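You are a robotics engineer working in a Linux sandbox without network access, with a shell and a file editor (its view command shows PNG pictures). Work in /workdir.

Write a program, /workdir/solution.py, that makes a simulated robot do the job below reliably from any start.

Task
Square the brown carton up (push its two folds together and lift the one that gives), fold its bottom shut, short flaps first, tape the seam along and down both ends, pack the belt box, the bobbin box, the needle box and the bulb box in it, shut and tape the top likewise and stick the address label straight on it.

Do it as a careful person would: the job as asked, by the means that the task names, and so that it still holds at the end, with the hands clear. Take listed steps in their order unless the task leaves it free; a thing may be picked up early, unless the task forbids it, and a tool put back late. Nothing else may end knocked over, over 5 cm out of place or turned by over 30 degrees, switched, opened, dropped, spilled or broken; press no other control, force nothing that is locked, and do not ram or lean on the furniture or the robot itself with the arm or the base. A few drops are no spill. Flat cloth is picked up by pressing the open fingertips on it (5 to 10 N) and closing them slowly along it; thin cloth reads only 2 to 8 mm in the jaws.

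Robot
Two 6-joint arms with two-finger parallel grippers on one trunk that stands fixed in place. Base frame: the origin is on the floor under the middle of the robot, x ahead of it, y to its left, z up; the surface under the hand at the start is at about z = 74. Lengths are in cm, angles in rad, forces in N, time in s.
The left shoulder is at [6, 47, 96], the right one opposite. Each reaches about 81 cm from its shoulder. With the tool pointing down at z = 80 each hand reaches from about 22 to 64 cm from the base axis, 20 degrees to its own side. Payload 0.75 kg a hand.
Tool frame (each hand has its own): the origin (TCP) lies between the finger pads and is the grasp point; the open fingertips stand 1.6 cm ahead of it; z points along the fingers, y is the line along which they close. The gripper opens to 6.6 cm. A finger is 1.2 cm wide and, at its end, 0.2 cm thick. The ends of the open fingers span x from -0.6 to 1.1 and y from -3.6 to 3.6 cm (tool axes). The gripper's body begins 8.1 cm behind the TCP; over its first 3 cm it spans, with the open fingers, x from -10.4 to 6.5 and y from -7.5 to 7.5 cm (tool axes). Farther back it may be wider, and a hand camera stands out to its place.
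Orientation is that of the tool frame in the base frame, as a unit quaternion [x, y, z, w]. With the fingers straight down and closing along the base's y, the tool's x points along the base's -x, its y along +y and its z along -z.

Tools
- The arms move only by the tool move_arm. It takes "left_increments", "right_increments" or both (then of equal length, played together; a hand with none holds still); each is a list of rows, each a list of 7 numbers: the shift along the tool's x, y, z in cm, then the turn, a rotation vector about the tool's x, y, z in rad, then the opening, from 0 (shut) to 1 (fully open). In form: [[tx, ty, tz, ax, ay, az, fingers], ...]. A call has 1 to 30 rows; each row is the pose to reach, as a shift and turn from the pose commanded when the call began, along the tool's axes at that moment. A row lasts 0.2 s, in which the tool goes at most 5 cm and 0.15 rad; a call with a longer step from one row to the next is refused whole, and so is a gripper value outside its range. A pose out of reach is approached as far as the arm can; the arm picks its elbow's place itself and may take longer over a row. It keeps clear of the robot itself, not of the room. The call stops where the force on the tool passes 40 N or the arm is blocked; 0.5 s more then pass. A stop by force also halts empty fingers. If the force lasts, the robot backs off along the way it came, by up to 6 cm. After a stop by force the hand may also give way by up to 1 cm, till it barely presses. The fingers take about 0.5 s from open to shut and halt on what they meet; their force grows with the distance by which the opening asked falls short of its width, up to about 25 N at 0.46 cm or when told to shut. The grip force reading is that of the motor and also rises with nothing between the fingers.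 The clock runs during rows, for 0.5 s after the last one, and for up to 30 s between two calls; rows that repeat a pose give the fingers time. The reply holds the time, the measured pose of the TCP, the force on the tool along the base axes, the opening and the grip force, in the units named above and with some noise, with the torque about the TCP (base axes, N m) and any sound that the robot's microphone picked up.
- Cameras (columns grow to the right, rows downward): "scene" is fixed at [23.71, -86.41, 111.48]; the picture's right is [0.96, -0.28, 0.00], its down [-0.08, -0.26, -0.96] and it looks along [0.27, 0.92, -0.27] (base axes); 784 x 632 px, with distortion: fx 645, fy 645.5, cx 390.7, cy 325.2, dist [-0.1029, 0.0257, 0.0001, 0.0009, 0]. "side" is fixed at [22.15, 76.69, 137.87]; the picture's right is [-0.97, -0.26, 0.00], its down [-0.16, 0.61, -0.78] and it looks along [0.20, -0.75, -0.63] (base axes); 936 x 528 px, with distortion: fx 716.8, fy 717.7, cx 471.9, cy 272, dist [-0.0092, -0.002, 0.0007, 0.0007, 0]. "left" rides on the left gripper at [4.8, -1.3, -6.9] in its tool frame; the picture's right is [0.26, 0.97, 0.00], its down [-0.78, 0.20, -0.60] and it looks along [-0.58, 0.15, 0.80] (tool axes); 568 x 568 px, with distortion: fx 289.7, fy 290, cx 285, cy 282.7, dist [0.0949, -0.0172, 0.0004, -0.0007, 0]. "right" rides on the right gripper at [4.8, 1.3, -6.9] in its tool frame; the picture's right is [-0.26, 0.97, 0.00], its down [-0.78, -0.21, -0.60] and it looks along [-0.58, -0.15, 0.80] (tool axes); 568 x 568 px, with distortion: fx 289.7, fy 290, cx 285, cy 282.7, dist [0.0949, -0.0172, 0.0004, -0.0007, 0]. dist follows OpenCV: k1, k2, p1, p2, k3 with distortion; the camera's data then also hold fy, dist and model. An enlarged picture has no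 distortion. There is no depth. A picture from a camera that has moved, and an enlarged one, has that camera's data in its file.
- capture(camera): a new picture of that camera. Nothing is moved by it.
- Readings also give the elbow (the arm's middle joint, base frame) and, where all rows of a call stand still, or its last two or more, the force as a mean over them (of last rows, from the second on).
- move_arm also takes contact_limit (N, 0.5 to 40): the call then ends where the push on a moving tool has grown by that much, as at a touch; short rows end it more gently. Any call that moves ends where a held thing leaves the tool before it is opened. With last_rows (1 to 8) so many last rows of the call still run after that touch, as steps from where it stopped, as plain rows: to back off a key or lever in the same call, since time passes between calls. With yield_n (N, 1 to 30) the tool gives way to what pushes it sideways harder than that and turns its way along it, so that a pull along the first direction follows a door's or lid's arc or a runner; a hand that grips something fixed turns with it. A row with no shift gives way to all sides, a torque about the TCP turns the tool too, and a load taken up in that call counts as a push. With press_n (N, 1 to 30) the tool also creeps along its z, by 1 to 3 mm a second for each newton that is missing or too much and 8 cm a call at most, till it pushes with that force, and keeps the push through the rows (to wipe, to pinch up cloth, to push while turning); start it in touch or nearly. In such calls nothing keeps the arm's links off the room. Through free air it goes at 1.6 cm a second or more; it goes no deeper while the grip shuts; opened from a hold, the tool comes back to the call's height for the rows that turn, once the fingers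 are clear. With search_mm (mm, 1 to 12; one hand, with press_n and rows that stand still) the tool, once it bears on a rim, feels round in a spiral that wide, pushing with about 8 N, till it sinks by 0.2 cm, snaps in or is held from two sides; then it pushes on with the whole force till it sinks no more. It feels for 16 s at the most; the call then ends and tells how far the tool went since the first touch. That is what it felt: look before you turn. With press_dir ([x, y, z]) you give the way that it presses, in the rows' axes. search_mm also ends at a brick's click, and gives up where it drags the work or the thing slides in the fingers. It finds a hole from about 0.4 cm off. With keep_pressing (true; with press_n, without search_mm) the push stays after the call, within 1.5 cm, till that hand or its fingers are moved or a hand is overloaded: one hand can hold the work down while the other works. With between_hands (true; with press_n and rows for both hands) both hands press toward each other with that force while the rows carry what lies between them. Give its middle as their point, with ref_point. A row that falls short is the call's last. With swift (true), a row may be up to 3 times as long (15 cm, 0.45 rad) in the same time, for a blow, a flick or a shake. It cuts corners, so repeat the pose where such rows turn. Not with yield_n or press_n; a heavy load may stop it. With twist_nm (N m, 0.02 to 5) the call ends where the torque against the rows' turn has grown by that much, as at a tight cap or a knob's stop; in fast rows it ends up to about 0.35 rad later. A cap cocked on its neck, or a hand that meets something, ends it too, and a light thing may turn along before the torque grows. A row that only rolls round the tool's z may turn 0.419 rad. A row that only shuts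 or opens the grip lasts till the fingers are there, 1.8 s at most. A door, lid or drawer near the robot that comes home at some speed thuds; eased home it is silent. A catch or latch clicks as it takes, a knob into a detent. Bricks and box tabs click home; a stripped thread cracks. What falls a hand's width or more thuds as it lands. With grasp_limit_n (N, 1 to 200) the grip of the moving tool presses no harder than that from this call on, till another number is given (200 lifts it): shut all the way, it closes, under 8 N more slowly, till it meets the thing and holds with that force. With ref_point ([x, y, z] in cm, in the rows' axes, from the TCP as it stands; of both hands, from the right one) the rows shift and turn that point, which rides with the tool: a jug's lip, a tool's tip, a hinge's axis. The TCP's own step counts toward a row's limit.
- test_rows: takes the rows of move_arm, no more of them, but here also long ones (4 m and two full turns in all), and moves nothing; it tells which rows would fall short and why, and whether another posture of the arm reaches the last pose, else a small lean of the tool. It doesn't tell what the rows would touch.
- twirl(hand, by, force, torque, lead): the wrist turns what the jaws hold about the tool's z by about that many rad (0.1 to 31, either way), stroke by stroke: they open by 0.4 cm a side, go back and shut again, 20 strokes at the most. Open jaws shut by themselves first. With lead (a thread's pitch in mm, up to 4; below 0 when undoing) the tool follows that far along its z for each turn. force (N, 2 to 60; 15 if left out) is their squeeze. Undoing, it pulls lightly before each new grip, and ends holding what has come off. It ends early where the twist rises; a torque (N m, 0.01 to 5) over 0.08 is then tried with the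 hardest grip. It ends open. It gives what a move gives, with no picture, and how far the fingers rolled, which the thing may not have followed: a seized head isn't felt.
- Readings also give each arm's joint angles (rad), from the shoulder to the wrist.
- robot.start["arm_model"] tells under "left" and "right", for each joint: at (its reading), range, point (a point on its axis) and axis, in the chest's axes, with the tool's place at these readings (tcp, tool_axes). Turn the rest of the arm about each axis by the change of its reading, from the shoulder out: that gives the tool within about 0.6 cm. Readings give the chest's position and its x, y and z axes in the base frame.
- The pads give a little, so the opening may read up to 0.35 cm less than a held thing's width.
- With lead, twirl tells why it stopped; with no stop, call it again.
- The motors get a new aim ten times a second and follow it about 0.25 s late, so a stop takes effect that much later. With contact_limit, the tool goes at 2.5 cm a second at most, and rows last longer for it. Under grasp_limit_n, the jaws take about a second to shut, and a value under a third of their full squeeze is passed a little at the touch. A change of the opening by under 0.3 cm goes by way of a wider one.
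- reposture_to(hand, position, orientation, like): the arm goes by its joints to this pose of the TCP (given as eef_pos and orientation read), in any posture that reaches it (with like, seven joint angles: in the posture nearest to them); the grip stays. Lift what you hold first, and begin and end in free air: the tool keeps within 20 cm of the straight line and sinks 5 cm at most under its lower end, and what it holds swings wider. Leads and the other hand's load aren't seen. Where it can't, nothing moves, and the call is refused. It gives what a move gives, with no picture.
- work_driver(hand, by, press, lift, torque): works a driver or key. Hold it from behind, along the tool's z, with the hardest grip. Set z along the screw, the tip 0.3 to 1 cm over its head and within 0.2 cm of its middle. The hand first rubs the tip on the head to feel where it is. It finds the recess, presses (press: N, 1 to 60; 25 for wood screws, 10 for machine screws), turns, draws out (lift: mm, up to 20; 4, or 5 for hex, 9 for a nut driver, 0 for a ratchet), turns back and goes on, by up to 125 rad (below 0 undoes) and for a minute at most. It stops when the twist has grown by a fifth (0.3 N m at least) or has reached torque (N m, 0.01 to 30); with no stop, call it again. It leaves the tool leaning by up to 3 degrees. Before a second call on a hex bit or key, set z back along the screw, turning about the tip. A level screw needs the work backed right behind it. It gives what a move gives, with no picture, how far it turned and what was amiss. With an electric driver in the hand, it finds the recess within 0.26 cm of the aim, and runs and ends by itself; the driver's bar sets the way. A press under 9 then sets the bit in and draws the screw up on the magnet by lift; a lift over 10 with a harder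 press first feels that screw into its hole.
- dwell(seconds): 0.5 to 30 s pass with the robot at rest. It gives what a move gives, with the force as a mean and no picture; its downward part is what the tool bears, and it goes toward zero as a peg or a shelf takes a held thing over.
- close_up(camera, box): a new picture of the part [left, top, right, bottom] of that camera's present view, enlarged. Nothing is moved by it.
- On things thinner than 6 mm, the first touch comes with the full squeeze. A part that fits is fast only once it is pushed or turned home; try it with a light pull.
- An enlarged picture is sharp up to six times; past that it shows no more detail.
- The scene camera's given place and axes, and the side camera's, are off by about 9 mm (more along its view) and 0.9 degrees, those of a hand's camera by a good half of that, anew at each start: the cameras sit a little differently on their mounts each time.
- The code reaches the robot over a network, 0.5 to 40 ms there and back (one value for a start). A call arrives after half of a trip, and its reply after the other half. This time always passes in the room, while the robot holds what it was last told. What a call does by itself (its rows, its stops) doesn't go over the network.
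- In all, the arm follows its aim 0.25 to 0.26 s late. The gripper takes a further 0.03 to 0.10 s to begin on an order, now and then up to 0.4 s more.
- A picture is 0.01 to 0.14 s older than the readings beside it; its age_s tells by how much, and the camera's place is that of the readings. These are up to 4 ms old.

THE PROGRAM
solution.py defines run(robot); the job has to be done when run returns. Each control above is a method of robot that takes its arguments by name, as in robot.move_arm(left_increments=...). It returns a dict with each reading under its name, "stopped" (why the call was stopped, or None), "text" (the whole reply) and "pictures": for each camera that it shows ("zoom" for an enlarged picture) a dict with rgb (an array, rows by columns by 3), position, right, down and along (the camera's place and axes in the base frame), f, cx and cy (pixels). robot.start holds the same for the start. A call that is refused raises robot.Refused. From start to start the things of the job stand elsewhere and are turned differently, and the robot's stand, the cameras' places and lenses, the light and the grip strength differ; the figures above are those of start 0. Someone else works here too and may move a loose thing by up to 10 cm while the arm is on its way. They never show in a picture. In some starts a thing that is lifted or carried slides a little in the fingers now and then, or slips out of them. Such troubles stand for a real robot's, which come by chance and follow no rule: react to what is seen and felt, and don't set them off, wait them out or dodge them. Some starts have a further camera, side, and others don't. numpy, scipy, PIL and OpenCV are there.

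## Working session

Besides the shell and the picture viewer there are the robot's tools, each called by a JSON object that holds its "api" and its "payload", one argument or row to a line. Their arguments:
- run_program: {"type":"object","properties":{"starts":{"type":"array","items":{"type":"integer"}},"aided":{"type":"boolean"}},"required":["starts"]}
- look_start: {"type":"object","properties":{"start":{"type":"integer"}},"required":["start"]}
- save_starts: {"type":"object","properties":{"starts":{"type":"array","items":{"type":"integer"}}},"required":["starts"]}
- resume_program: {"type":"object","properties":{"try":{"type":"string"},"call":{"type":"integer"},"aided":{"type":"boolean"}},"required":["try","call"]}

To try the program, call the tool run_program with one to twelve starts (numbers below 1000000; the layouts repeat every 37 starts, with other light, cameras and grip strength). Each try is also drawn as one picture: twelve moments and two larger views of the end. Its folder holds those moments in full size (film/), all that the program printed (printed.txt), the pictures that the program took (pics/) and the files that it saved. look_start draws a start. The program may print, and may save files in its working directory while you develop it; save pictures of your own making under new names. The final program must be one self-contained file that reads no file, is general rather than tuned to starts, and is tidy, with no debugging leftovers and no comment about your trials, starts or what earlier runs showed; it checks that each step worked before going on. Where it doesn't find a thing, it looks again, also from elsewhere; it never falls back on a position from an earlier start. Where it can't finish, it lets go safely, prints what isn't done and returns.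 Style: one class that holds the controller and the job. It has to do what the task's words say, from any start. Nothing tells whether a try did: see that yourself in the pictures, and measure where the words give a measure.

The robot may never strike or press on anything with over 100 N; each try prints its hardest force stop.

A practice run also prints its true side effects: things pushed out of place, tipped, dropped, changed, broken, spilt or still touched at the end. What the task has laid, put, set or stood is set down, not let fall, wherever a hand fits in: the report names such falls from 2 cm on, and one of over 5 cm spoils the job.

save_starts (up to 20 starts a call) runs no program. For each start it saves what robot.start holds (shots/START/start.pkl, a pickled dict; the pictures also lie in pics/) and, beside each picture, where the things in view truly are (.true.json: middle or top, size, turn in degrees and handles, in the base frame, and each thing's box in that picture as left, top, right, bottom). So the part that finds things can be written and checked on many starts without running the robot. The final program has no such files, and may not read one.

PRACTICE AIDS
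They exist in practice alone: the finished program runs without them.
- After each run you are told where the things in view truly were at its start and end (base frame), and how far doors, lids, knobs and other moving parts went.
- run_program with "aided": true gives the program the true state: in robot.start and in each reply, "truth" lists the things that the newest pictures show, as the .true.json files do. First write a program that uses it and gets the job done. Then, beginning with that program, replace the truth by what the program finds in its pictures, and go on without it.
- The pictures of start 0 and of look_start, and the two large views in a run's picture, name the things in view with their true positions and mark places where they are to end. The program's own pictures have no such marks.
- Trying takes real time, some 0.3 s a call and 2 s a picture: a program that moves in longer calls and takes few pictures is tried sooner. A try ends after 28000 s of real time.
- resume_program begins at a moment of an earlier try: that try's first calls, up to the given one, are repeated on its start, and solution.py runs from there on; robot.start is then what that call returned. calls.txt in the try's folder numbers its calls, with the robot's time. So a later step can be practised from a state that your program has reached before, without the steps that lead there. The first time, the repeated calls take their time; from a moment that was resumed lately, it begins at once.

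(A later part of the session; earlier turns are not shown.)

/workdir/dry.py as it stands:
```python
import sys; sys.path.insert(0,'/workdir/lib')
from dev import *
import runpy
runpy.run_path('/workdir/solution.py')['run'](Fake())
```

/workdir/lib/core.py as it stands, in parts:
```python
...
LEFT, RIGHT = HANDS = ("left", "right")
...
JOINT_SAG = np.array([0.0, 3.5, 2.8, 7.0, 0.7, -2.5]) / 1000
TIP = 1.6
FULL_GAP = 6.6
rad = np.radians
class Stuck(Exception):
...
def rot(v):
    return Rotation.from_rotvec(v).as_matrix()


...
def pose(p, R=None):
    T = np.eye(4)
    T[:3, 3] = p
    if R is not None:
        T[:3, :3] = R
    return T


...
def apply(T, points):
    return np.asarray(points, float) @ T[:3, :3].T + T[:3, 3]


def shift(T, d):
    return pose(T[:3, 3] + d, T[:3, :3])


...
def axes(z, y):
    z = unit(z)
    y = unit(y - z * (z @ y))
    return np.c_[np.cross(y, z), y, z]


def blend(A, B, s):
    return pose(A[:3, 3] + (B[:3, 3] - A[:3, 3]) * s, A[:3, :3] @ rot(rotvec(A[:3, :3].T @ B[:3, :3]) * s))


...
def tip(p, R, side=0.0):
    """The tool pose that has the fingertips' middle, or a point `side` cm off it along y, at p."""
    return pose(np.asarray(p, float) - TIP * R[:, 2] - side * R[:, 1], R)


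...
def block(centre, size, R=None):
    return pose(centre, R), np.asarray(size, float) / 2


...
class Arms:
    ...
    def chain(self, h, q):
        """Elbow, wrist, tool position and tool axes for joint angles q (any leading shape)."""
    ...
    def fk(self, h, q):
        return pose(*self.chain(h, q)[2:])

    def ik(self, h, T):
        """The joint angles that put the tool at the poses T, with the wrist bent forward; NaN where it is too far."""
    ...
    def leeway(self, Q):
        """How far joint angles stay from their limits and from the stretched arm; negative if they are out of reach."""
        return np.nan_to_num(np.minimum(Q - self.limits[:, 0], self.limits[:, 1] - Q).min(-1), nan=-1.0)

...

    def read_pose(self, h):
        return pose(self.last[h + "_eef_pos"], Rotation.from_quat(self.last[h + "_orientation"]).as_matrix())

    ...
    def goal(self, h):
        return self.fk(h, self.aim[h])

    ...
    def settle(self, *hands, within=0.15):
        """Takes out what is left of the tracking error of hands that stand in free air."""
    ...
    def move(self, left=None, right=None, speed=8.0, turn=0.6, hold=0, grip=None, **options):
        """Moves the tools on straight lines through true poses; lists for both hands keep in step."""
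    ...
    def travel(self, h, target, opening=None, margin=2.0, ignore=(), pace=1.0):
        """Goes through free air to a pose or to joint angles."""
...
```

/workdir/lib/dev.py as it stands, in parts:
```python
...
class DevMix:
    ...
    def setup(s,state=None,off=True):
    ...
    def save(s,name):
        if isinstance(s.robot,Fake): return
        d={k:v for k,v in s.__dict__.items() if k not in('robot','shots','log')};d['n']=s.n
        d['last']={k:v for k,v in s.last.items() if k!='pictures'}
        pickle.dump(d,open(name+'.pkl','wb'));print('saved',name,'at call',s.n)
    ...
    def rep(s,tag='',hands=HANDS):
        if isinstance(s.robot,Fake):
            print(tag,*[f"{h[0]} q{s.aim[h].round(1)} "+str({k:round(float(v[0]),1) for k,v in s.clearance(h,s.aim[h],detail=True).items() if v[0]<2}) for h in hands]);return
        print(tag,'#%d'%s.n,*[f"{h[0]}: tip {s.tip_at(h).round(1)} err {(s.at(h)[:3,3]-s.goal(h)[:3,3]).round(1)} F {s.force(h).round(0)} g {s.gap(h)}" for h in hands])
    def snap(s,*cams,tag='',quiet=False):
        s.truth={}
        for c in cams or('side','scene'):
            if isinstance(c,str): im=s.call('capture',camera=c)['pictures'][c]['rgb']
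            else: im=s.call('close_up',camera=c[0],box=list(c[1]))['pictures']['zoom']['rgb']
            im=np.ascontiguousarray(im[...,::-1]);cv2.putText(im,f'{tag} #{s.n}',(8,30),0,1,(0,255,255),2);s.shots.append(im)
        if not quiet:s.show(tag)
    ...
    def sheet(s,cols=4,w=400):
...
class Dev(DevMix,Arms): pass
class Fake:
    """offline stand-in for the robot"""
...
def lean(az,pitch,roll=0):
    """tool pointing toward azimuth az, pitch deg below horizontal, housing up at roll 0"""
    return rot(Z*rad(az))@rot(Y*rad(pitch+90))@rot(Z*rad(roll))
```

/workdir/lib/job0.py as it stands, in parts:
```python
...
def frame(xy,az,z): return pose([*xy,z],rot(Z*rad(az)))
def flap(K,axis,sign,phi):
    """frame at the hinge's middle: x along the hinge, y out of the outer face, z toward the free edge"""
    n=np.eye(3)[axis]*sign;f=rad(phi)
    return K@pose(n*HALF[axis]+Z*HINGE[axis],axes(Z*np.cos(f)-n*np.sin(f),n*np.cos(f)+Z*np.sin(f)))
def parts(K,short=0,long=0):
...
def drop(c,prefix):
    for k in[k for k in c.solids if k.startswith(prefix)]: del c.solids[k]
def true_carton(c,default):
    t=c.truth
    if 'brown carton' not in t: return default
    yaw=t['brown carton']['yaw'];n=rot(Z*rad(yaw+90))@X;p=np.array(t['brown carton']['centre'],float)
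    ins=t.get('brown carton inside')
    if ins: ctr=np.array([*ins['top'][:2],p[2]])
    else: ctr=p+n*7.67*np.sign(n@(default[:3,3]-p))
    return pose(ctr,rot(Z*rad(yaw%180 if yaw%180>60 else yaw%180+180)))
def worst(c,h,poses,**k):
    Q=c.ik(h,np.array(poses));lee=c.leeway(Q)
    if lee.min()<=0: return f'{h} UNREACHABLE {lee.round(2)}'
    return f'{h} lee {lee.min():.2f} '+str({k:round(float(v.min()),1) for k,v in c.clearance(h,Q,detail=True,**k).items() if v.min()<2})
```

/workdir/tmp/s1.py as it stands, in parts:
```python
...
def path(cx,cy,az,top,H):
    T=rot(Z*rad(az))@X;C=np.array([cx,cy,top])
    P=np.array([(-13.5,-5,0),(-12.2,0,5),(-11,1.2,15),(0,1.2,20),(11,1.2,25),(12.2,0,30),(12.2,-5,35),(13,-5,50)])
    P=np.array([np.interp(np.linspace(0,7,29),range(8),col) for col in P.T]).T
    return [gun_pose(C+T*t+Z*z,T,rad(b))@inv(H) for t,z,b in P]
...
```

View /workdir/tmp/m.png

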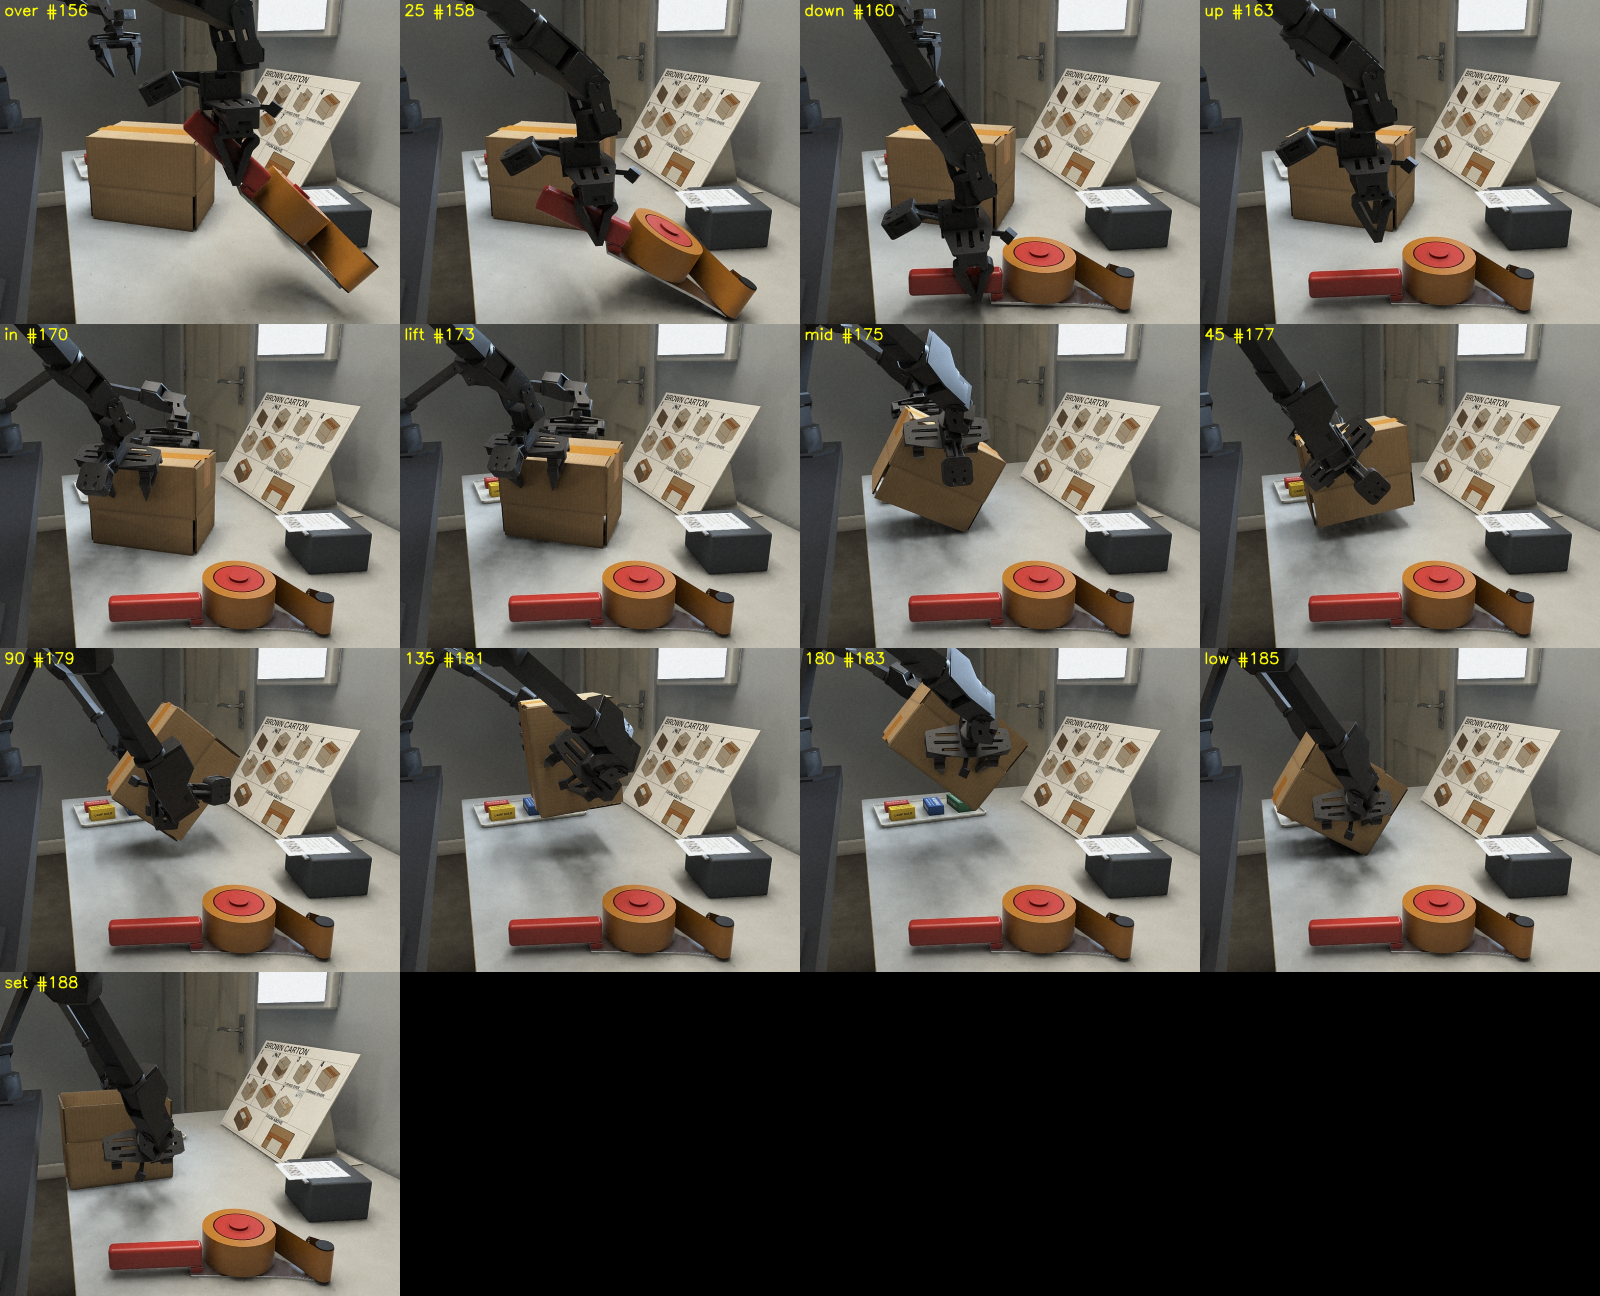

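```bash
cd /workdir; grep saved runs/058_start0/printed.txt; cat > an7.py <<'E'
import sys; sys.path.insert(0,'/workdir/lib')
from job0 import *
c=Dev(Fake()).setup('058_start0/set')
log=pickle.load(open('runs/058_start0/log.pkl','rb'))
for h,n,aim,q,dr in log:
    if 174<=n<=186:
        e=q-aim
        J=np.array([(apply(c.fk(h,q+d*1e-4),[0,0,TIP])-apply(c.fk(h,q),[0,0,TIP]))/1e-4 for d in np.eye(6)])/100
        F=Y*(1 if h==LEFT else -1)
        t=J@F;Fm=e[0]*70/t[0]
        print(h[0],n,'F %.1f'%Fm,'err mrad',(e*1000).round(0),'tau',(t*Fm).round(2))
E
python an7.py
```

```text
saved back at call 163
saved in at call 170
saved set at call 188
l 174 F 18.7 err mrad [-91. -12.  27. -30. -27. -18.] tau [-6.4   0.3   3.21 -1.45 -0.88  0.  ]
r 174 F 14.8 err mrad [-68.   1.  21. -45.   0. -13.] tau [-4.79  0.26  2.42 -1.26 -0.68  0.  ]
l 176 F 16.0 err mrad [-80. -15.  28.  23. -48. -36.] tau [-5.61  0.38  3.07  0.46 -1.62  0.  ]
r 176 F 13.3 err mrad [-64.  -2.  17. -15. -28.   4.] tau [-4.49  0.3   2.37  0.33 -1.31  0.  ]
l 178 F 15.2 err mrad [-80. -26.  23.  38. -27. -15.] tau [-5.59  0.14  1.78  0.32 -0.22  0.  ]
r 178 F 14.1 err mrad [-71.  -1.  12.  -2.   0.   6.] tau [-4.98  0.17  1.48  0.17 -0.12  0.  ]
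l 180 F 14.4 err mrad [-76. -13.  12. -11. -12.  -6.] tau [-5.31  0.09  1.49 -1.1   0.16  0.  ]
r 180 F 15.6 err mrad [-81.  14.   4. -27.  10.  -3.] tau [-5.65  0.15  1.44 -1.28  0.15  0.  ]
l 182 F 11.4 err mrad [-58.  -8.  16. -32. -11.  -4.] tau [-4.08  0.04  1.74 -1.01 -0.27  0.  ]
r 182 F 16.2 err mrad [-84.   8.  12. -34.  -1.  -7.] tau [-5.9   0.1   2.19 -1.5  -0.61  0.  ]
l 184 F 12.0 err mrad [-57. -18.  27. -24. -30. -21.] tau [-4.    0.86  2.38 -0.7  -1.11  0.  ]
r 184 F 16.2 err mrad [-79.   3.  13. -25.  -4. -14.] tau [-5.53  1.22  3.25 -0.96 -1.44  0.  ]
l 186 F 12.4 err mrad [-59. -17.  30. -21. -33. -15.] tau [-4.13  1.11  2.55 -0.63 -1.29  0.  ]
r 186 F 15.4 err mrad [-75.   4.  10. -25. -10. -11.] tau [-5.27  1.46  3.23 -0.81 -1.53  0.  ]
```

```bash
cd /workdir; python - <<'E'
s=open('lib/core.py').read()
s=s.replace("TIP = 1.6\n","JOINT_STIFFNESS = np.array([70.0, 190, 160, 40, 55, 20])\nTIP = 1.6\n")
s=s.replace('''    def read_pose(self, h):''','''    def loaded(self, h, T, force, point=(0, 0, TIP)):
        """The pose to aim at so that the soft arm, held at T by what it touches, pushes with this force at a tool point."""
        q = self.ik(h, T)
        if self.leeway(q) <= 0:
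            raise Stuck(f"a pose is out of the {h} hand's reach")
        p, R = self.chain(h, q + np.r_[np.eye(6) * 1e-4, np.zeros((1, 6))])[2:]
        p = p + R @ np.array(point, float)
        return self.fk(h, q + (p[:6] - p[6]) / 1e-2 @ force / JOINT_STIFFNESS)

    def read_pose(self, h):''')
open('lib/core.py','w').write(s)
E
cat > solution.py <<'E'
import sys; sys.path.insert(0,'/workdir/lib')
from job0 import *
SC=('scene',(160,100,700,600));SD=('side',(350,0,750,300))
def run(robot):
    c=Dev(robot).setup('058_start0/back')
    try: job(c)
    finally: c.sheet(4,400)
def job(c):
    K0=frame((41.8,-7.5),147,86.6);K1=frame((38,-2),180,95);K2=frame((39,2),180,79.3)
    F=pose([0,0,0],rot(Y*np.pi))
    def hands(K,d,gap,force):
        R=axes(Y*np.cos(rad(d))-Z*np.sin(rad(d)),X);n=K[:3,1];az=np.degrees(np.arctan2(-n[1],-n[0]))
        o={LEFT:K@tip(-Y*(8.2+gap)+X*1-Z*.5,R),RIGHT:tip(apply(K,Y*(8.2+gap)+X*1-Z*.5),lean(90+(az-90)*.25,35))}
        return {h:c.loaded(h,o[h],n*force*s) for h,s in zip(HANDS,(1,-1))}
    def go(way,gap=0,force=8,**k):
        ok=c.move(**{h:[hands(K,d,gap,force)[h] for K,d in way] for h in HANDS},**k);c.rep(ok)
    drop(c,'carton');c.solids['carton']=block(apply(K0,[0,0,-3.7]),[22.7,15.7,18],K0[:3,:3])
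    D=38
    for h in HANDS: c.travel(h,hands(K0,D,1,0)[h],opening=float(h==LEFT),margin=1.5)
    c.settle(*HANDS);c.snap(SC,tag='in');c.save('in');c.rep()
    go([(K0,D)],force=0,speed=4);go([(K0,D)],speed=4,hold=1)
    go([(shift(K0,Z*3),D)],speed=6);c.snap(SC,tag='lift')
    go([(blend(shift(K0,Z*3),K1,s),35) for s in(.33,.67,1)]);c.snap(SC,tag='mid')
    for aa in((15,30,45),(60,75,90),(105,120,135),(150,165,180)):
        go([(K1@pose([0,0,0],rot(Y*rad(a))),35*np.cos(rad(a))) for a in aa]);c.snap(SC,tag=str(aa[-1]))
    go([(blend(K1,shift(K2,Z*3),s)@F,-35) for s in(.5,1)]);c.snap(SC,tag='low');print(c.truth.get('brown carton'))
    go([(shift(K2,-Z*.3)@F,-35)],speed=4,hold=1);go([(K2@F,-35)],force=0);go([(K2@F,-35)],force=0,gap=2);c.snap(SC,tag='set');c.save('set')
E
python dry.py
```

```text
 l q[0.6 1.1 0.7 0.9 1.5 1.4] {'carton': 1.0} r q[ 0.5  0.3  2.3  1.7  0.7 -2.4] {'carton': 1.0}
True l q[0.6 1.1 0.7 0.9 1.4 1.4] {'carton': -0.0} r q[ 0.5  0.3  2.2  1.7  0.7 -2.4] {'carton': -0.0}
True l q[0.7 1.1 0.7 0.9 1.4 1.4] {'carton': -4.5} r q[ 0.5  0.3  2.2  1.7  0.7 -2.4] {'carton': -0.8}
True l q[0.7 1.  0.7 0.9 1.5 1.5] {'carton': -2.8} r q[ 0.5  0.2  2.2  1.6  0.7 -2.2] {'carton': -0.8}
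True l q[0.7 0.3 1.9 1.3 0.8 1.3] {} r q[ 0.6  0.2  2.   1.3  0.8 -1.9] {}
True l q[ 0.7  0.3  2.2  2.3  0.7 -0.3] {'carton': 1.8} r q[ 0.6  0.2  2.   1.3  0.8 -1.9] {}
True l q[ 0.6  0.5  2.   2.   1.3 -1. ] {'carton': -0.1} r q[ 0.6  0.2  1.9  1.3  0.8 -1.9] {}
True l q[ 0.5  0.5  1.7  1.4  1.3 -1.3] {'carton': 1.5} r q[ 0.6  0.2  1.9  1.2  0.9 -1.9] {}
True l q[ 0.6  0.3  1.8  1.2  0.8 -1.8] {} r q[ 0.6  0.2  1.9  1.2  0.9 -1.8] {}
True l q[ 0.6  0.5  1.9  1.5  0.8 -2.3] {} r q[ 0.6  0.6  1.8  1.5  0.8 -2.2] {'carton': -7.6}
None
True l q[ 0.6  0.6  1.9  1.6  0.8 -2.4] {'tray': 1.6} r q[ 0.6  0.7  1.8  1.6  0.8 -2.3] {'carton': -7.6}
True l q[ 0.5  0.6  1.9  1.6  0.8 -2.4] {'tray': 1.5} r q[ 0.6  0.7  1.8  1.6  0.7 -2.3] {'carton': -7.6}
True l q[ 0.5  0.6  2.   1.6  0.8 -2.4] {'tray': 1.5} r q[ 0.6  0.6  1.9  1.6  0.8 -2.4] {'carton': -6.4}
```

{"api": "resume_program", "payload": {
  "try": "058_start0",
  "call": 163,
  "aided": true
}}

```text
start 0: the program ran to its end; ended at 327 s after 26 calls; force stops 0; side effects: none; picture: runs/059_start0/film.png
truly, at the start (base frame, cm): brown carton middle [46.5, 1.4, 74.2], turned -87.0 degrees; belt box middle [52.2, 27.6, 75.9], turned -84.0 degrees; brown carton inside top [42.0, 1.1, 81.8], turned -87.0 degrees; bobbin box middle [43.8, 26.5, 75.8], turned -89.0 degrees; needle box middle [33.5, 30.6, 75.6], turned 2.0 degrees; bulb box middle [34.1, 22.1, 76.1], turned 7.0 degrees; address label middle [67.2, -27.2, 81.5], turned -101.0 degrees; brown carton back bottom flap middle [38.5, -14.1, 75.1], turned to 0.0 degrees (shut 90.0, open 0.0); brown carton right bottom flap middle [39.0, -17.6, 74.4], turned to -0.0 degrees (shut 90.0, open 0.0); brown carton back wall middle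 [47.3, -13.6, 75.1], turned to 178.0 degrees (shut 90.0, open 0.0); brown carton front bottom flap middle [37.6, 0.9, 74.2], turned to 0.0 degrees (shut 90.0, open 0.0); brown carton right wall middle [47.5, -17.1, 74.4], turned to 2.0 degrees (shut 90.0, open 0.0); brown carton left bottom flap middle [37.8, 4.4, 74.8], turned to 0.0 degrees (shut 90.0, open 0.0); order tray middle [42.3, 26.9, 74.6], turned -86.0 degrees; brown carton left wall middle [46.3, 4.9, 74.8], turned to 2.0 degrees (shut 90.0, open 0.0); brown carton back top flap middle [56.2, -13.1, 75.1], turned to 0.0 degrees (shut 90.0, open 0.0)
truly, at the end (base frame, cm): brown carton middle [39.7, -5.2, 79.3], turned -179.0 degrees; belt box middle [52.2, 27.6, 75.9], turned -84.0 degrees; brown carton inside top [39.7, 2.5, 74.8], turned -179.0 degrees; bobbin box middle [43.8, 26.5, 75.8], turned -89.0 degrees; needle box middle [33.5, 30.6, 75.6], turned 2.0 degrees; bulb box middle [34.1, 22.1, 76.1], turned 7.0 degrees; address label middle [67.2, -27.2, 81.5], turned -101.0 degrees; brown carton back wall middle [39.0, 10.2, 79.2], turned to 92.5 degrees (shut 90.0, open 0.0); brown carton back top flap middle [39.0, 10.2, 88.1], turned to 0.5 degrees (shut 90.0, open 0.0); brown carton front top flap middle [39.7, -5.1, 88.2], turned to -0.2 degrees (shut 90.0, open 0.0); brown carton front bottom flap middle [39.7, -1.4, 74.2], turned to 89.7 degrees (shut 90.0, open 0.0); brown carton back bottom flap middle [39.0, 6.3, 74.2], turned to 90.1 degrees (shut 90.0, open 0.0); brown carton left bottom flap middle [46.7, 2.4, 74.7], turned to 90.9 degrees (shut 90.0, open 0.0); order tray middle [42.3, 26.9, 74.6], turned -86.0 degrees; brown carton left wall middle [50.5, 2.6, 79.3], turned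 to 87.5 degrees (shut 90.0, open 0.0); brown carton right wall middle [28.2, 2.4, 79.3], turned to 87.5 degrees (shut 90.0, open 0.0)
truly, parts that move: brown carton back bottom flap turns from 90 (shut) to 0 (open) degrees: 0 at the start, 0 to 90.3 on the way, 90.1 at the end; brown carton right bottom flap turns from 90 (shut) to 0 (open) degrees: -0 at the start, -0 to 90 on the way, 89.8 at the end; brown carton back wall turns from 90 (shut) to 0 (open) degrees: 178 at the start, 92.5 to 178 on the way, 92.5 at the end; brown carton front bottom flap turns from 90 (shut) to 0 (open) degrees: 0 at the start, 0 to 89.7 on the way, 89.7 at the end; brown carton right wall turns from 90 (shut) to 0 (open) degrees: 2 at the start, 2 to 87.5 on the way, 87.5 at the end; brown carton left bottom flap turns from 90 (shut) to 0 (open) degrees: 0 at the start, 0 to 93.8 on the way, 90.9 at the end; brown carton left wall turns from 90 (shut) to 0 (open) degrees: 2 at the start, 2 to 87.5 on the way, 87.5 at the end; brown carton back top flap turns from 90 (shut) to 0 (open) degrees: 0 at the start, 0 to 0.5 on the way, 0.5 at the end
171 l: tip [46.   0.4 87. ] err [3.9 3.4 0.5] F [-6. 19.  1.] g 6.57 r: tip [ 37.  -13.8  86.3] err [ 0.1 -0.6 -0.6] F [ -0. -10.  -2.] g 0.0
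True #172 l: tip [45.9  0.4 89.1] err [ 3.8  3.3 -0.4] F [ 6.  9. -5.] g 6.57 r: tip [ 36.8 -13.9  88.7] err [-0.1 -0.6 -1.2] F [-5. -9. -9.] g 0.0
   T lift carton[37.9, -13.7, 89.2]y-33.0t90 bbf:90.2 fbf:89.7 lbf:93.8 lw:87.5 rbf:89.9 rw:87.5
True #174 l: tip [37.   6.4 95. ] err [ 1.3  1.6 -0. ] F [10.  4. -2.] g 6.57 r: tip [ 37.1 -10.3  94.4] err [ 1.2 -1.4 -0.6] F [ -7. -16.   0.] g 0.0
   T mid carton[38.3, -9.6, 94.9]y1.0t88 bbf:90.2 fbf:89.7 lbf:93.8 lw:87.5 rbf:89.9 rw:87.5
True #176 l: tip [37.5  6.4 94.4] err [ 1.2  1.6 -0.1] F [0. 7. 5.] g 6.57 r: tip [ 37.7 -10.1  93.9] err [ 1.2 -1.3 -0.6] F [ -7. -13.   1.] g 0.0
   T 45 carton[38.0, -9.5, 94.7]y-1.0t88 bbf:90.2 fbf:89.7 lbf:93.5 lw:87.5 rbf:89.9 rw:87.5
True #178 l: tip [38.5  6.2 94.2] err [1.3 1.3 0.1] F [-8. 12.  4.] g 6.57 r: tip [ 38.5 -10.1  94. ] err [ 1.2 -1.3 -0.5] F [ -8. -13.   0.] g 0.0
   T 90 carton[38.1, -9.4, 94.5]y-116.0t89 bbf:90.2 fbf:89.7 lbf:92.5 lw:87.5 rbf:89.9 rw:87.5
True #180 l: tip [39.5  6.3 95.1] err [1.6 1.6 0.1] F [ 2. 10. -6.] g 6.57 r: tip [ 38.9 -10.   94.5] err [ 1.  -1.3 -0.6] F [ -6. -11.  -2.] g 0.0
   T 135 carton[38.2, -9.3, 94.2]y-179.0t88 bbf:90.2 fbf:89.7 lbf:91.5 lw:87.5 rbf:89.9 rw:87.5
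True #182 l: tip [39.   6.4 96. ] err [ 1.4  1.7 -0. ] F [11.  1. -1.] g 6.57 r: tip [ 39.  -10.   95.1] err [ 1.2 -1.3 -0.9] F [ 1. -7. -8.] g 0.0
   T 180 carton[38.6, -9.3, 94.0]y-179.0t87 bbf:90.2 fbf:89.7 lbf:91 lw:87.5 rbf:89.9
True #184 l: tip [40.  10.2 83.7] err [1.2 1.6 0.3] F [2. 5. 4.] g 6.57 r: tip [39.9 -6.1 82.8] err [ 1.2 -1.5 -0.7] F [ -5. -14.   5.] g 0.0
   T low carton[39.4, -5.5, 81.6]y-180.0t87 bbf:90.1 fbf:89.7 lbf:91 lw:87.5 rbf:89.8
{'name': 'brown carton', 'centre': [39.4, -5.5, 81.6], 'size': [22.0, 10.1, 0.4], 'yaw': -180.0, 'tilt': 87, 'foot_top_z': [76.5, 86.8]}
True #186 l: tip [40.3 10.6 80.5] err [1.4 2.  0.4] F [-10.  18.  10.] g 6.57 r: tip [40.2 -5.7 80.4] err [ 1.5 -1.2  0.1] F [ -9. -18.  10.] g 0.0
True #187 l: tip [40.3 10.6 80.3] err [0.2 0.4 0.5] F [ 6. -4. -6.] g 6.57 r: tip [40.  -6.1 79.8] err [ 0.   0.1 -0. ] F [ 5.  3. -6.] g 0.0
True #188 l: tip [40.3 12.6 80.3] err [0.3 0.4 0.5] F [ 7. -5. -8.] g 6.57 r: tip [39.8 -8.1 79.3] err [-0.2  0.1 -0.5] F [ 6.  5. -7.] g 0.0
   T set carton[39.7, -5.2, 79.3]y-179.0t90 bbf:90.1 fbf:89.7 lbf:90.9 lw:87.5 rbf:89.8
saved set at call 189
```

View /workdir/tmp/m.png

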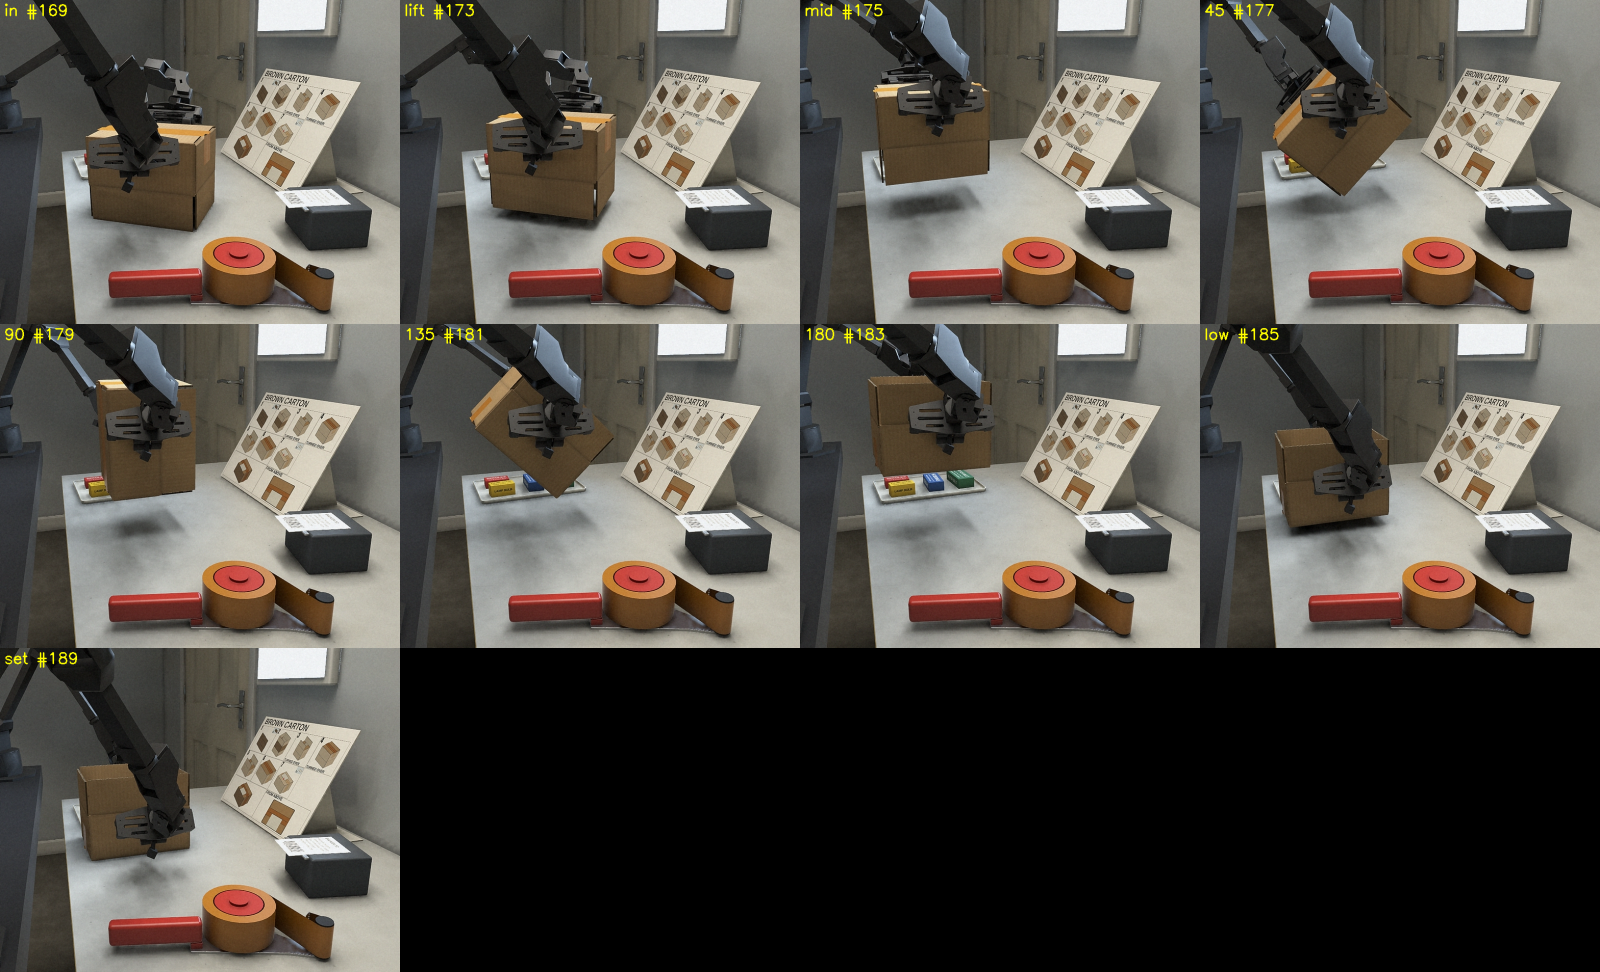

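```bash
cd /workdir; cat > solution.py <<'E'
import sys; sys.path.insert(0,'/workdir/lib')
from job0 import *
SC=('scene',(160,160,560,500));SD=('side',(400,100,760,400))
def run(robot):
    c=Dev(robot).setup('059_start0/set')
    try: job(c)
    finally: c.sheet(4,400)
BOX={'needle':((33.5,30.6),2,(7,4,2.4)),'bobbin':((43.8,26.5),-89,(9.5,4.5,2.8)),'belt':((52.2,27.6),-84,(11,5,3)),'bulb':((34.1,22.1),7,(6.8,3.4,3.4))}
def job(c):
    K=frame((39.35,2.5),181,79.3);dry=isinstance(c.robot,Fake)
    drop(c,'carton');c.solids.update(parts(K));c.solids['tray']=block([42.3,26.9,74.6],[30,20,1.2],rot(Z*rad(4)))
    for n,(p,a,s) in BOX.items(): c.solids['box '+n]=block([*p,74.4+s[2]/2],s,rot(Z*rad(a)))
    def W(h,phi,up=0):
        s=-1 if h==LEFT else 1
        return tip(apply(flap(K,1,s,phi),[0,-.5,5.5])+Z*up,K[:3,:3]@lean(-90*s,55))
    c.move(left=shift(c.goal(LEFT),Z*4+Y*2),right=shift(c.goal(RIGHT),Z*4-Y*2))
    for h in HANDS: c.travel(h,W(h,25,4),opening=0,margin=1.5)
    c.settle(*HANDS)
    c.move(**{h:W(h,25) for h in HANDS});c.rep('in');c.snap(SC,tag='in')
    c.move(**{h:[W(h,f) for f in(0,-25,-50,-75)] for h in HANDS},hold=5);c.rep('out');c.snap(SC,tag='out')
    c.move(**{h:[W(h,-45),W(h,-15),W(h,-10,6)] for h in HANDS});c.snap(SC,SD,tag='free')
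    c.solids.update(parts(K,0,-35));c.travel(RIGHT,tip([35,-30,100],lean(30,70)),opening=1);c.save('spread')
    for name,slot,side,e,tilt,floor in(('needle',6.3,1.9,1,20,0),('bobbin',-6.3,1.3,1.6,20,0),('belt',0,1,1.9,0,0),('bulb',0,1.9,1,0,3)):
        p,a,s=BOX[name];B=frame(p,a,74.4+s[2]/2)
        G=tip([e,0,s[2]/2-1.6],lean(0,70));own=c.solids.pop('box '+name);op=min(1,(s[1]+1.8)/6.6)
        print(name,'pick',worst(c,LEFT,[shift(B@G,Z*z) for z in(0,3,8)],opening=op))
        lift=(s[1]*np.sin(rad(tilt))+s[2]*np.cos(rad(tilt)))/2
        P=K@pose([slot,side,-4.55+floor+lift+.2],rot(Y*rad(-tilt*np.sign(slot)))@rot(Z*np.pi/2))
        print(name,'place',worst(c,LEFT,[shift(P@G,Z*z) for z in(0,3,6,9,12,15,19)],opening=(s[1]+.8)/6.6))
        c.solids['box '+name]=own
        c.travel(LEFT,shift(B@G,Z*5),opening=op,margin=1.5);c.settle(LEFT);c.solids.pop('box '+name)
        c.move(left=B@G,speed=5);c.move(grip={LEFT:0},hold=5,grasp_limit_n=12);c.rep('grip',[LEFT])
        c.move(left=shift(B@G,Z*6));c.load[LEFT]=np.array([[*apply(inv(G),[x,0,0]),2.6] for x in(-s[0]/2+2,0,s[0]/2-2)])
        c.travel(LEFT,shift(P@G,Z*18),margin=1.5);c.settle(LEFT);c.snap(SD,tag='over');print(c.truth.get(name+' box'),apply(c.at(LEFT)@inv(G),[0,0,0]))
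        c.move(left=[shift(P@G,Z*2),P@G],hold=1);c.rep('down',[LEFT]);c.snap(SD,tag='down');print(c.truth.get(name+' box'),P[:3,3])
        c.move(grip={LEFT:(s[1]+.8)/6.6},hold=2);c.load[LEFT]=np.zeros((0,4));c.move(left=shift(P@G,Z*17));c.snap('left',tag='up');print(c.truth.get(name+' box'))
        c.solids['box '+name]=block(apply(K,[slot,side,-4.55+floor+s[2]/2]),s,K[:3,:3]@rot(Z*np.pi/2));c.save(name)
E
python dry.py
```

```text
in l q[ 0.7  0.4  1.7  0.7  0.8 -1.3] {'carton flap 1-1': 0.0} r q[ 0.8  0.5  1.5  0.6  0.8 -1.2] {'carton flap 11': 0.0}
out l q[ 0.5  0.3  1.9  0.8  0.7 -1.6] {} r q[ 0.6  0.4  1.8  0.8  0.7 -1.5] {}
needle pick left lee 0.07 {'table': 1.0, 'tray': -0.2}
needle place left lee 0.26 {'table': 1.3, 'carton wall 01': 1.6, 'carton flap 01': 0.1, 'carton wall 1-1': 1.0, 'carton flap 1-1': 1.0, 'carton flap 11': 0.6}
grip l q[ 0.7  0.3  2.4 -1.   0.3  1.6] {'table': 1.0, 'tray': -0.2}
None [33.08  0.49 94.76]
down l q[ 0.9  0.9  1.3  0.6  1.  -0.9] {'table': 0.2, 'carton flap 01': 0.1, 'carton wall 1-1': 1.0, 'carton flap 1-1': 1.0, 'carton wall 11': 1.5, 'carton flap 11': 0.6}
None [33.08  0.49 76.76]
None
bobbin pick left lee 0.45 {'table': 1.4, 'tray': 0.2, 'box belt': 1.5}
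bobbin place left lee 0.29 {'table': 1.7, 'carton wall 0-1': 1.4, 'carton flap 0-1': 0.2, 'carton wall 1-1': 1.0, 'carton flap 1-1': 1.1, 'carton flap 11': 0.8}
grip l q[ 0.4  0.5  1.9  0.5  0.7 -1.6] {'table': 1.4, 'tray': 0.2}
None [45.67  1.31 95.04]
down l q[ 0.9  0.8  1.3 -0.1  0.5 -0.7] {'table': 0.4, 'carton flap 0-1': 0.2, 'carton wall 1-1': 1.0, 'carton flap 1-1': 1.1, 'carton wall 11': 0.8, 'carton flap 11': 0.8}
None [45.67  1.31 77.04]
None
belt pick left lee 0.41 {'table': 1.6, 'tray': 0.4}
belt place left lee 0.29 {'carton wall 1-1': 1.0, 'carton flap 1-1': 1.1, 'carton flap 11': 1.6, 'box needle': 0.7, 'box bobbin': 0.4}
grip l q[ 0.3  0.7  1.5  0.4  0.8 -1.5] {'table': 1.6, 'tray': 0.4}
None [39.37  1.5  94.45]
down l q[ 0.9  0.8  1.3  0.3  0.8 -0.9] {'table': -0.1, 'carton wall 1-1': 1.0, 'carton flap 1-1': 1.1, 'carton wall 11': 0.4, 'carton flap 11': 1.6, 'box needle': 1.7, 'box bobbin': 1.5}
None [39.37  1.5  76.45]
None
bulb pick left lee 0.28 {'table': 2.0, 'tray': 0.8, 'carton flap 1-1': 0.3}
bulb place left lee 0.35 {'carton flap 1-1': 2.0, 'box belt': 1.8}
grip l q[ 0.9  0.4  2.2 -0.7  0.5  1.6] {'table': 2.0, 'tray': 0.8, 'carton flap 1-1': 1.5}
None [39.38  0.6  97.65]
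down l q[ 0.9  0.8  1.3  0.3  0.9 -0.8] {'carton flap 1-1': 2.0, 'carton wall 11': 1.6, 'box bobbin': 2.0, 'box belt': -0.7}
None [39.38  0.6  79.65]
None
```

```bash
cd /workdir; python - <<'E'
s=open('solution.py').read()
s=s.replace("c.travel(LEFT,shift(P@G,Z*18),margin=1.5)","I=shift(P@G,-K[:3,0]*slot*.3);c.travel(LEFT,shift(I,Z*18),margin=1.5)")
s=s.replace("c.move(left=[shift(P@G,Z*2),P@G],hold=1)","c.move(left=[shift(I,Z*2),shift(P@G,Z*1),P@G],hold=1)")
s=s.replace("c.move(left=shift(P@G,Z*17))","c.move(left=[shift(P@G,Z*2.5),shift(I,Z*5),shift(I,Z*17)])")
s=s.replace("('needle',6.3,1.9,1,20,0),('bobbin',-6.3,1.3,1.6,20,0)","('needle',6.3,1.9,1,24,0),('bobbin',-6.3,1.3,1.6,24,0)")
open('solution.py','w').write(s)
E
python dry.py | grep place
```

```text
needle place left lee 0.22 {'table': 1.2, 'carton flap 01': 0.8, 'carton wall 1-1': 1.0, 'carton flap 1-1': 1.0, 'carton flap 11': 0.3}
bobbin place left lee 0.26 {'table': 1.6, 'carton wall 0-1': 1.9, 'carton flap 0-1': 0.9, 'carton wall 1-1': 1.0, 'carton flap 1-1': 1.1, 'carton flap 11': 0.6}
belt place left lee 0.29 {'carton wall 1-1': 1.0, 'carton flap 1-1': 1.1, 'carton flap 11': 1.6, 'box needle': 0.7, 'box bobbin': 0.4}
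bulb place left lee 0.35 {'carton flap 1-1': 2.0, 'box belt': 1.8}
```

{"api": "resume_program", "payload": {
  "try": "059_start0",
  "call": 189,
  "aided": true
}}

```text
start 0: the program ran to its end; ended at 436 s after 71 calls; force stops 0; side effects: needle box was let fall 2 cm into its place; picture: runs/060_start0/film.png
truly, at the start (base frame, cm): brown carton middle [46.5, 1.4, 74.2], turned -87.0 degrees; belt box middle [52.2, 27.6, 75.9], turned -84.0 degrees; brown carton inside top [42.0, 1.1, 81.8], turned -87.0 degrees; bobbin box middle [43.8, 26.5, 75.8], turned -89.0 degrees; needle box middle [33.5, 30.6, 75.6], turned 2.0 degrees; bulb box middle [34.1, 22.1, 76.1], turned 7.0 degrees; address label middle [67.2, -27.2, 81.5], turned -101.0 degrees; brown carton back bottom flap middle [38.5, -14.1, 75.1], turned to 0.0 degrees (shut 90.0, open 0.0); brown carton right bottom flap middle [39.0, -17.6, 74.4], turned to -0.0 degrees (shut 90.0, open 0.0); brown carton back wall middle [47.3, -13.6, 75.1], turned to 178.0 degrees (shut 90.0, open 0.0); brown carton front bottom flap middle [37.6, 0.9, 74.2], turned to 0.0 degrees (shut 90.0, open 0.0); brown carton right wall middle [47.5, -17.1, 74.4], turned to 2.0 degrees (shut 90.0, open 0.0); brown carton left bottom flap middle [37.8, 4.4, 74.8], turned to 0.0 degrees (shut 90.0, open 0.0); order tray middle [42.3, 26.9, 74.6], turned -86.0 degrees; brown carton left wall middle [46.3, 4.9, 74.8], turned to 2.0 degrees (shut 90.0, open 0.0); brown carton back top flap middle [56.2, -13.1, 75.1], turned to 0.0 degrees (shut 90.0, open 0.0)
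truly, at the end (base frame, cm): brown carton middle [39.2, -5.6, 79.2], turned -178.0 degrees; belt box middle [39.3, 1.1, 75.9], turned -89.0 degrees; brown carton inside top [39.0, 2.1, 74.8], turned -178.0 degrees; bobbin box middle [46.1, 1.3, 76.2], turned -89.0 degrees; needle box middle [34.5, 30.8, 75.6], turned 3.0 degrees; bulb box middle [39.7, 0.6, 79.1], turned -89.0 degrees; address label middle [67.2, -27.2, 81.5], turned -101.0 degrees; brown carton front top flap middle [39.3, -7.7, 87.5], turned to -33.5 degrees (shut 90.0, open 0.0); brown carton left top flap middle [49.9, 2.4, 87.8], turned to -0.1 degrees (shut 90.0, open 0.0); brown carton back top flap middle [38.1, 11.9, 87.5], turned to -35.7 degrees (shut 90.0, open 0.0); brown carton right top flap middle [27.5, 1.7, 87.8], turned to 0.1 degrees (shut 90.0, open 0.0); brown carton back wall middle [38.1, 9.7, 79.3], turned to 92.5 degrees (shut 90.0, open 0.0); brown carton left wall middle [49.9, 2.4, 79.3], turned to 87.5 degrees (shut 90.0, open 0.0); brown carton right wall middle [27.5, 1.7, 79.3], turned to 87.5 degrees (shut 90.0, open 0.0); brown carton front bottom flap middle [39.1, -1.8, 74.2], turned to 89.7 degrees (shut 90.0, open 0.0); brown carton left bottom flap middle [46.1, 2.2, 74.6], turned to 89.8 degrees (shut 90.0, open 0.0)
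truly, parts that move: brown carton back bottom flap turns from 90 (shut) to 0 (open) degrees: 0 at the start, 0 to 90.3 on the way, 90.1 at the end; brown carton right bottom flap turns from 90 (shut) to 0 (open) degrees: -0 at the start, -0 to 90 on the way, 89.8 at the end; brown carton back wall turns from 90 (shut) to 0 (open) degrees: 178 at the start, 92.5 to 178 on the way, 92.5 at the end; brown carton front bottom flap turns from 90 (shut) to 0 (open) degrees: 0 at the start, 0 to 89.7 on the way, 89.7 at the end; brown carton right wall turns from 90 (shut) to 0 (open) degrees: 2 at the start, 2 to 87.5 on the way, 87.5 at the end; brown carton left bottom flap turns from 90 (shut) to 0 (open) degrees: 0 at the start, 0 to 93.8 on the way, 89.8 at the end; brown carton left wall turns from 90 (shut) to 0 (open) degrees: 2 at the start, 2 to 87.5 on the way, 87.5 at the end; brown carton back top flap turns from 90 (shut) to 0 (open) degrees: 0 at the start, -71.8 to 0.5 on the way, -35.7 at the end
6.9], 'size': [9.5, 4.5, 2.8], 'yaw': -90.0, 'tilt': 23, 'foot_top_z': [74.7, 79.1]} [45.67  1.31 77.14]
   T up carton[39.0, -5.2, 79.2]y-179.0t90 bbf:90.1 btf:-35.9 fbf:89.7 ftf:-33.5 lbf:89.8 lw:87.5
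{'name': 'bobbin box', 'centre': [46.0, 1.6, 76.2], 'size': [9.5, 4.5, 2.8], 'yaw': -90.0, 'tilt': 0, 'foot_top_z': [74.7, 77.6]}
saved bobbin at call 231
belt pick left lee 0.41 {'table': 1.6, 'tray': 0.4}
belt place left lee 0.29 {'carton wall 1-1': 1.0, 'carton flap 1-1': 1.1, 'carton flap 11': 1.6, 'box needle': 0.7, 'box bobbin': 0.4}
grip #234 l: tip [52.  25.9 75.5] err [-0.3  0.2 -0.3] F [-3.  2.  3.] g 4.86
   T over carton[39.0, -5.2, 79.2]y-179.0t90 btf:-35.9 fbf:89.7 ftf:-33.5 lbf:89.8 lw:87.5 rw:87.5
{'name': 'belt box', 'centre': [39.3, 1.6, 94.1], 'size': [11.0, 5.0, 3.0], 'yaw': -90.0, 'tilt': 3, 'foot_top_z': [92.3, 95.9]} [39.17  1.6  93.91]
down #241 l: tip [39.2 -0.4 76.5] err [-0.2 -0.   0.1] F [-2.  4.  3.] g 4.86
   T down carton[39.0, -5.2, 79.2]y-179.0t90 bbf:90.1 fbf:89.7 ftf:-33.5 lbf:89.8 lw:87.5 rbf:89.8 rw:87.5
{'name': 'belt box', 'centre': [39.1, 1.5, 76.8], 'size': [11.0, 5.0, 3.0], 'yaw': -90.0, 'tilt': 4, 'foot_top_z': [74.9, 78.7]} [39.37  1.5  76.45]
   T up carton[39.0, -5.2, 79.2]y-179.0t90 btf:-35.9 fbf:89.7 ftf:-33.5 lbf:89.8 lw:87.5 rw:87.5
{'name': 'belt box', 'centre': [39.1, 1.4, 75.9], 'size': [11.0, 5.0, 3.0], 'yaw': -90.0, 'tilt': 0, 'foot_top_z': [74.3, 77.4]}
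saved belt at call 245
bulb pick left lee 0.28 {'table': 2.0, 'tray': 0.8, 'carton flap 1-1': 0.3}
bulb place left lee 0.35 {'carton flap 1-1': 2.0, 'box belt': 1.8}
grip #249 l: tip [35.1 22.2 76.2] err [ 0. -0. -0.] F [ 2. -3.  3.] g 3.31
   T over carton[39.2, -5.6, 79.2]y-178.0t90 btf:-35.7 fbf:89.7 ftf:-33.5 lbf:89.8 lw:87.5 rw:87.5
{'name': 'bulb box', 'centre': [39.6, 0.7, 98.0], 'size': [6.8, 3.4, 3.4], 'yaw': -89.0, 'tilt': 1, 'foot_top_z': [96.2, 99.7]} [39.44  0.62 98.03]
down #256 l: tip [39.7 -0.4 80.9] err [ 0.3 -0.   1.1] F [ 0. -1.  4.] g 3.31
   T down carton[39.2, -5.6, 79.2]y-178.0t90 bbf:90.1 fbf:89.7 ftf:-33.5 lbf:89.8 lw:87.5 rbf:89.8 rw:87.5
{'name': 'bulb box', 'centre': [39.7, 0.6, 80.5], 'size': [6.8, 3.4, 3.4], 'yaw': -89.0, 'tilt': 4, 'foot_top_z': [78.6, 82.5]} [39.38  0.6  79.65]
   T up carton[39.2, -5.6, 79.2]y-178.0t90 btf:-35.7 fbf:89.7 ftf:-33.5 lbf:89.8 lw:87.5 rw:87.5
{'name': 'bulb box', 'centre': [39.7, 0.6, 79.1], 'size': [6.8, 3.4, 3.4], 'yaw': -89.0, 'tilt': 0, 'foot_top_z': [77.4, 80.8]}
saved bulb at call 260
```

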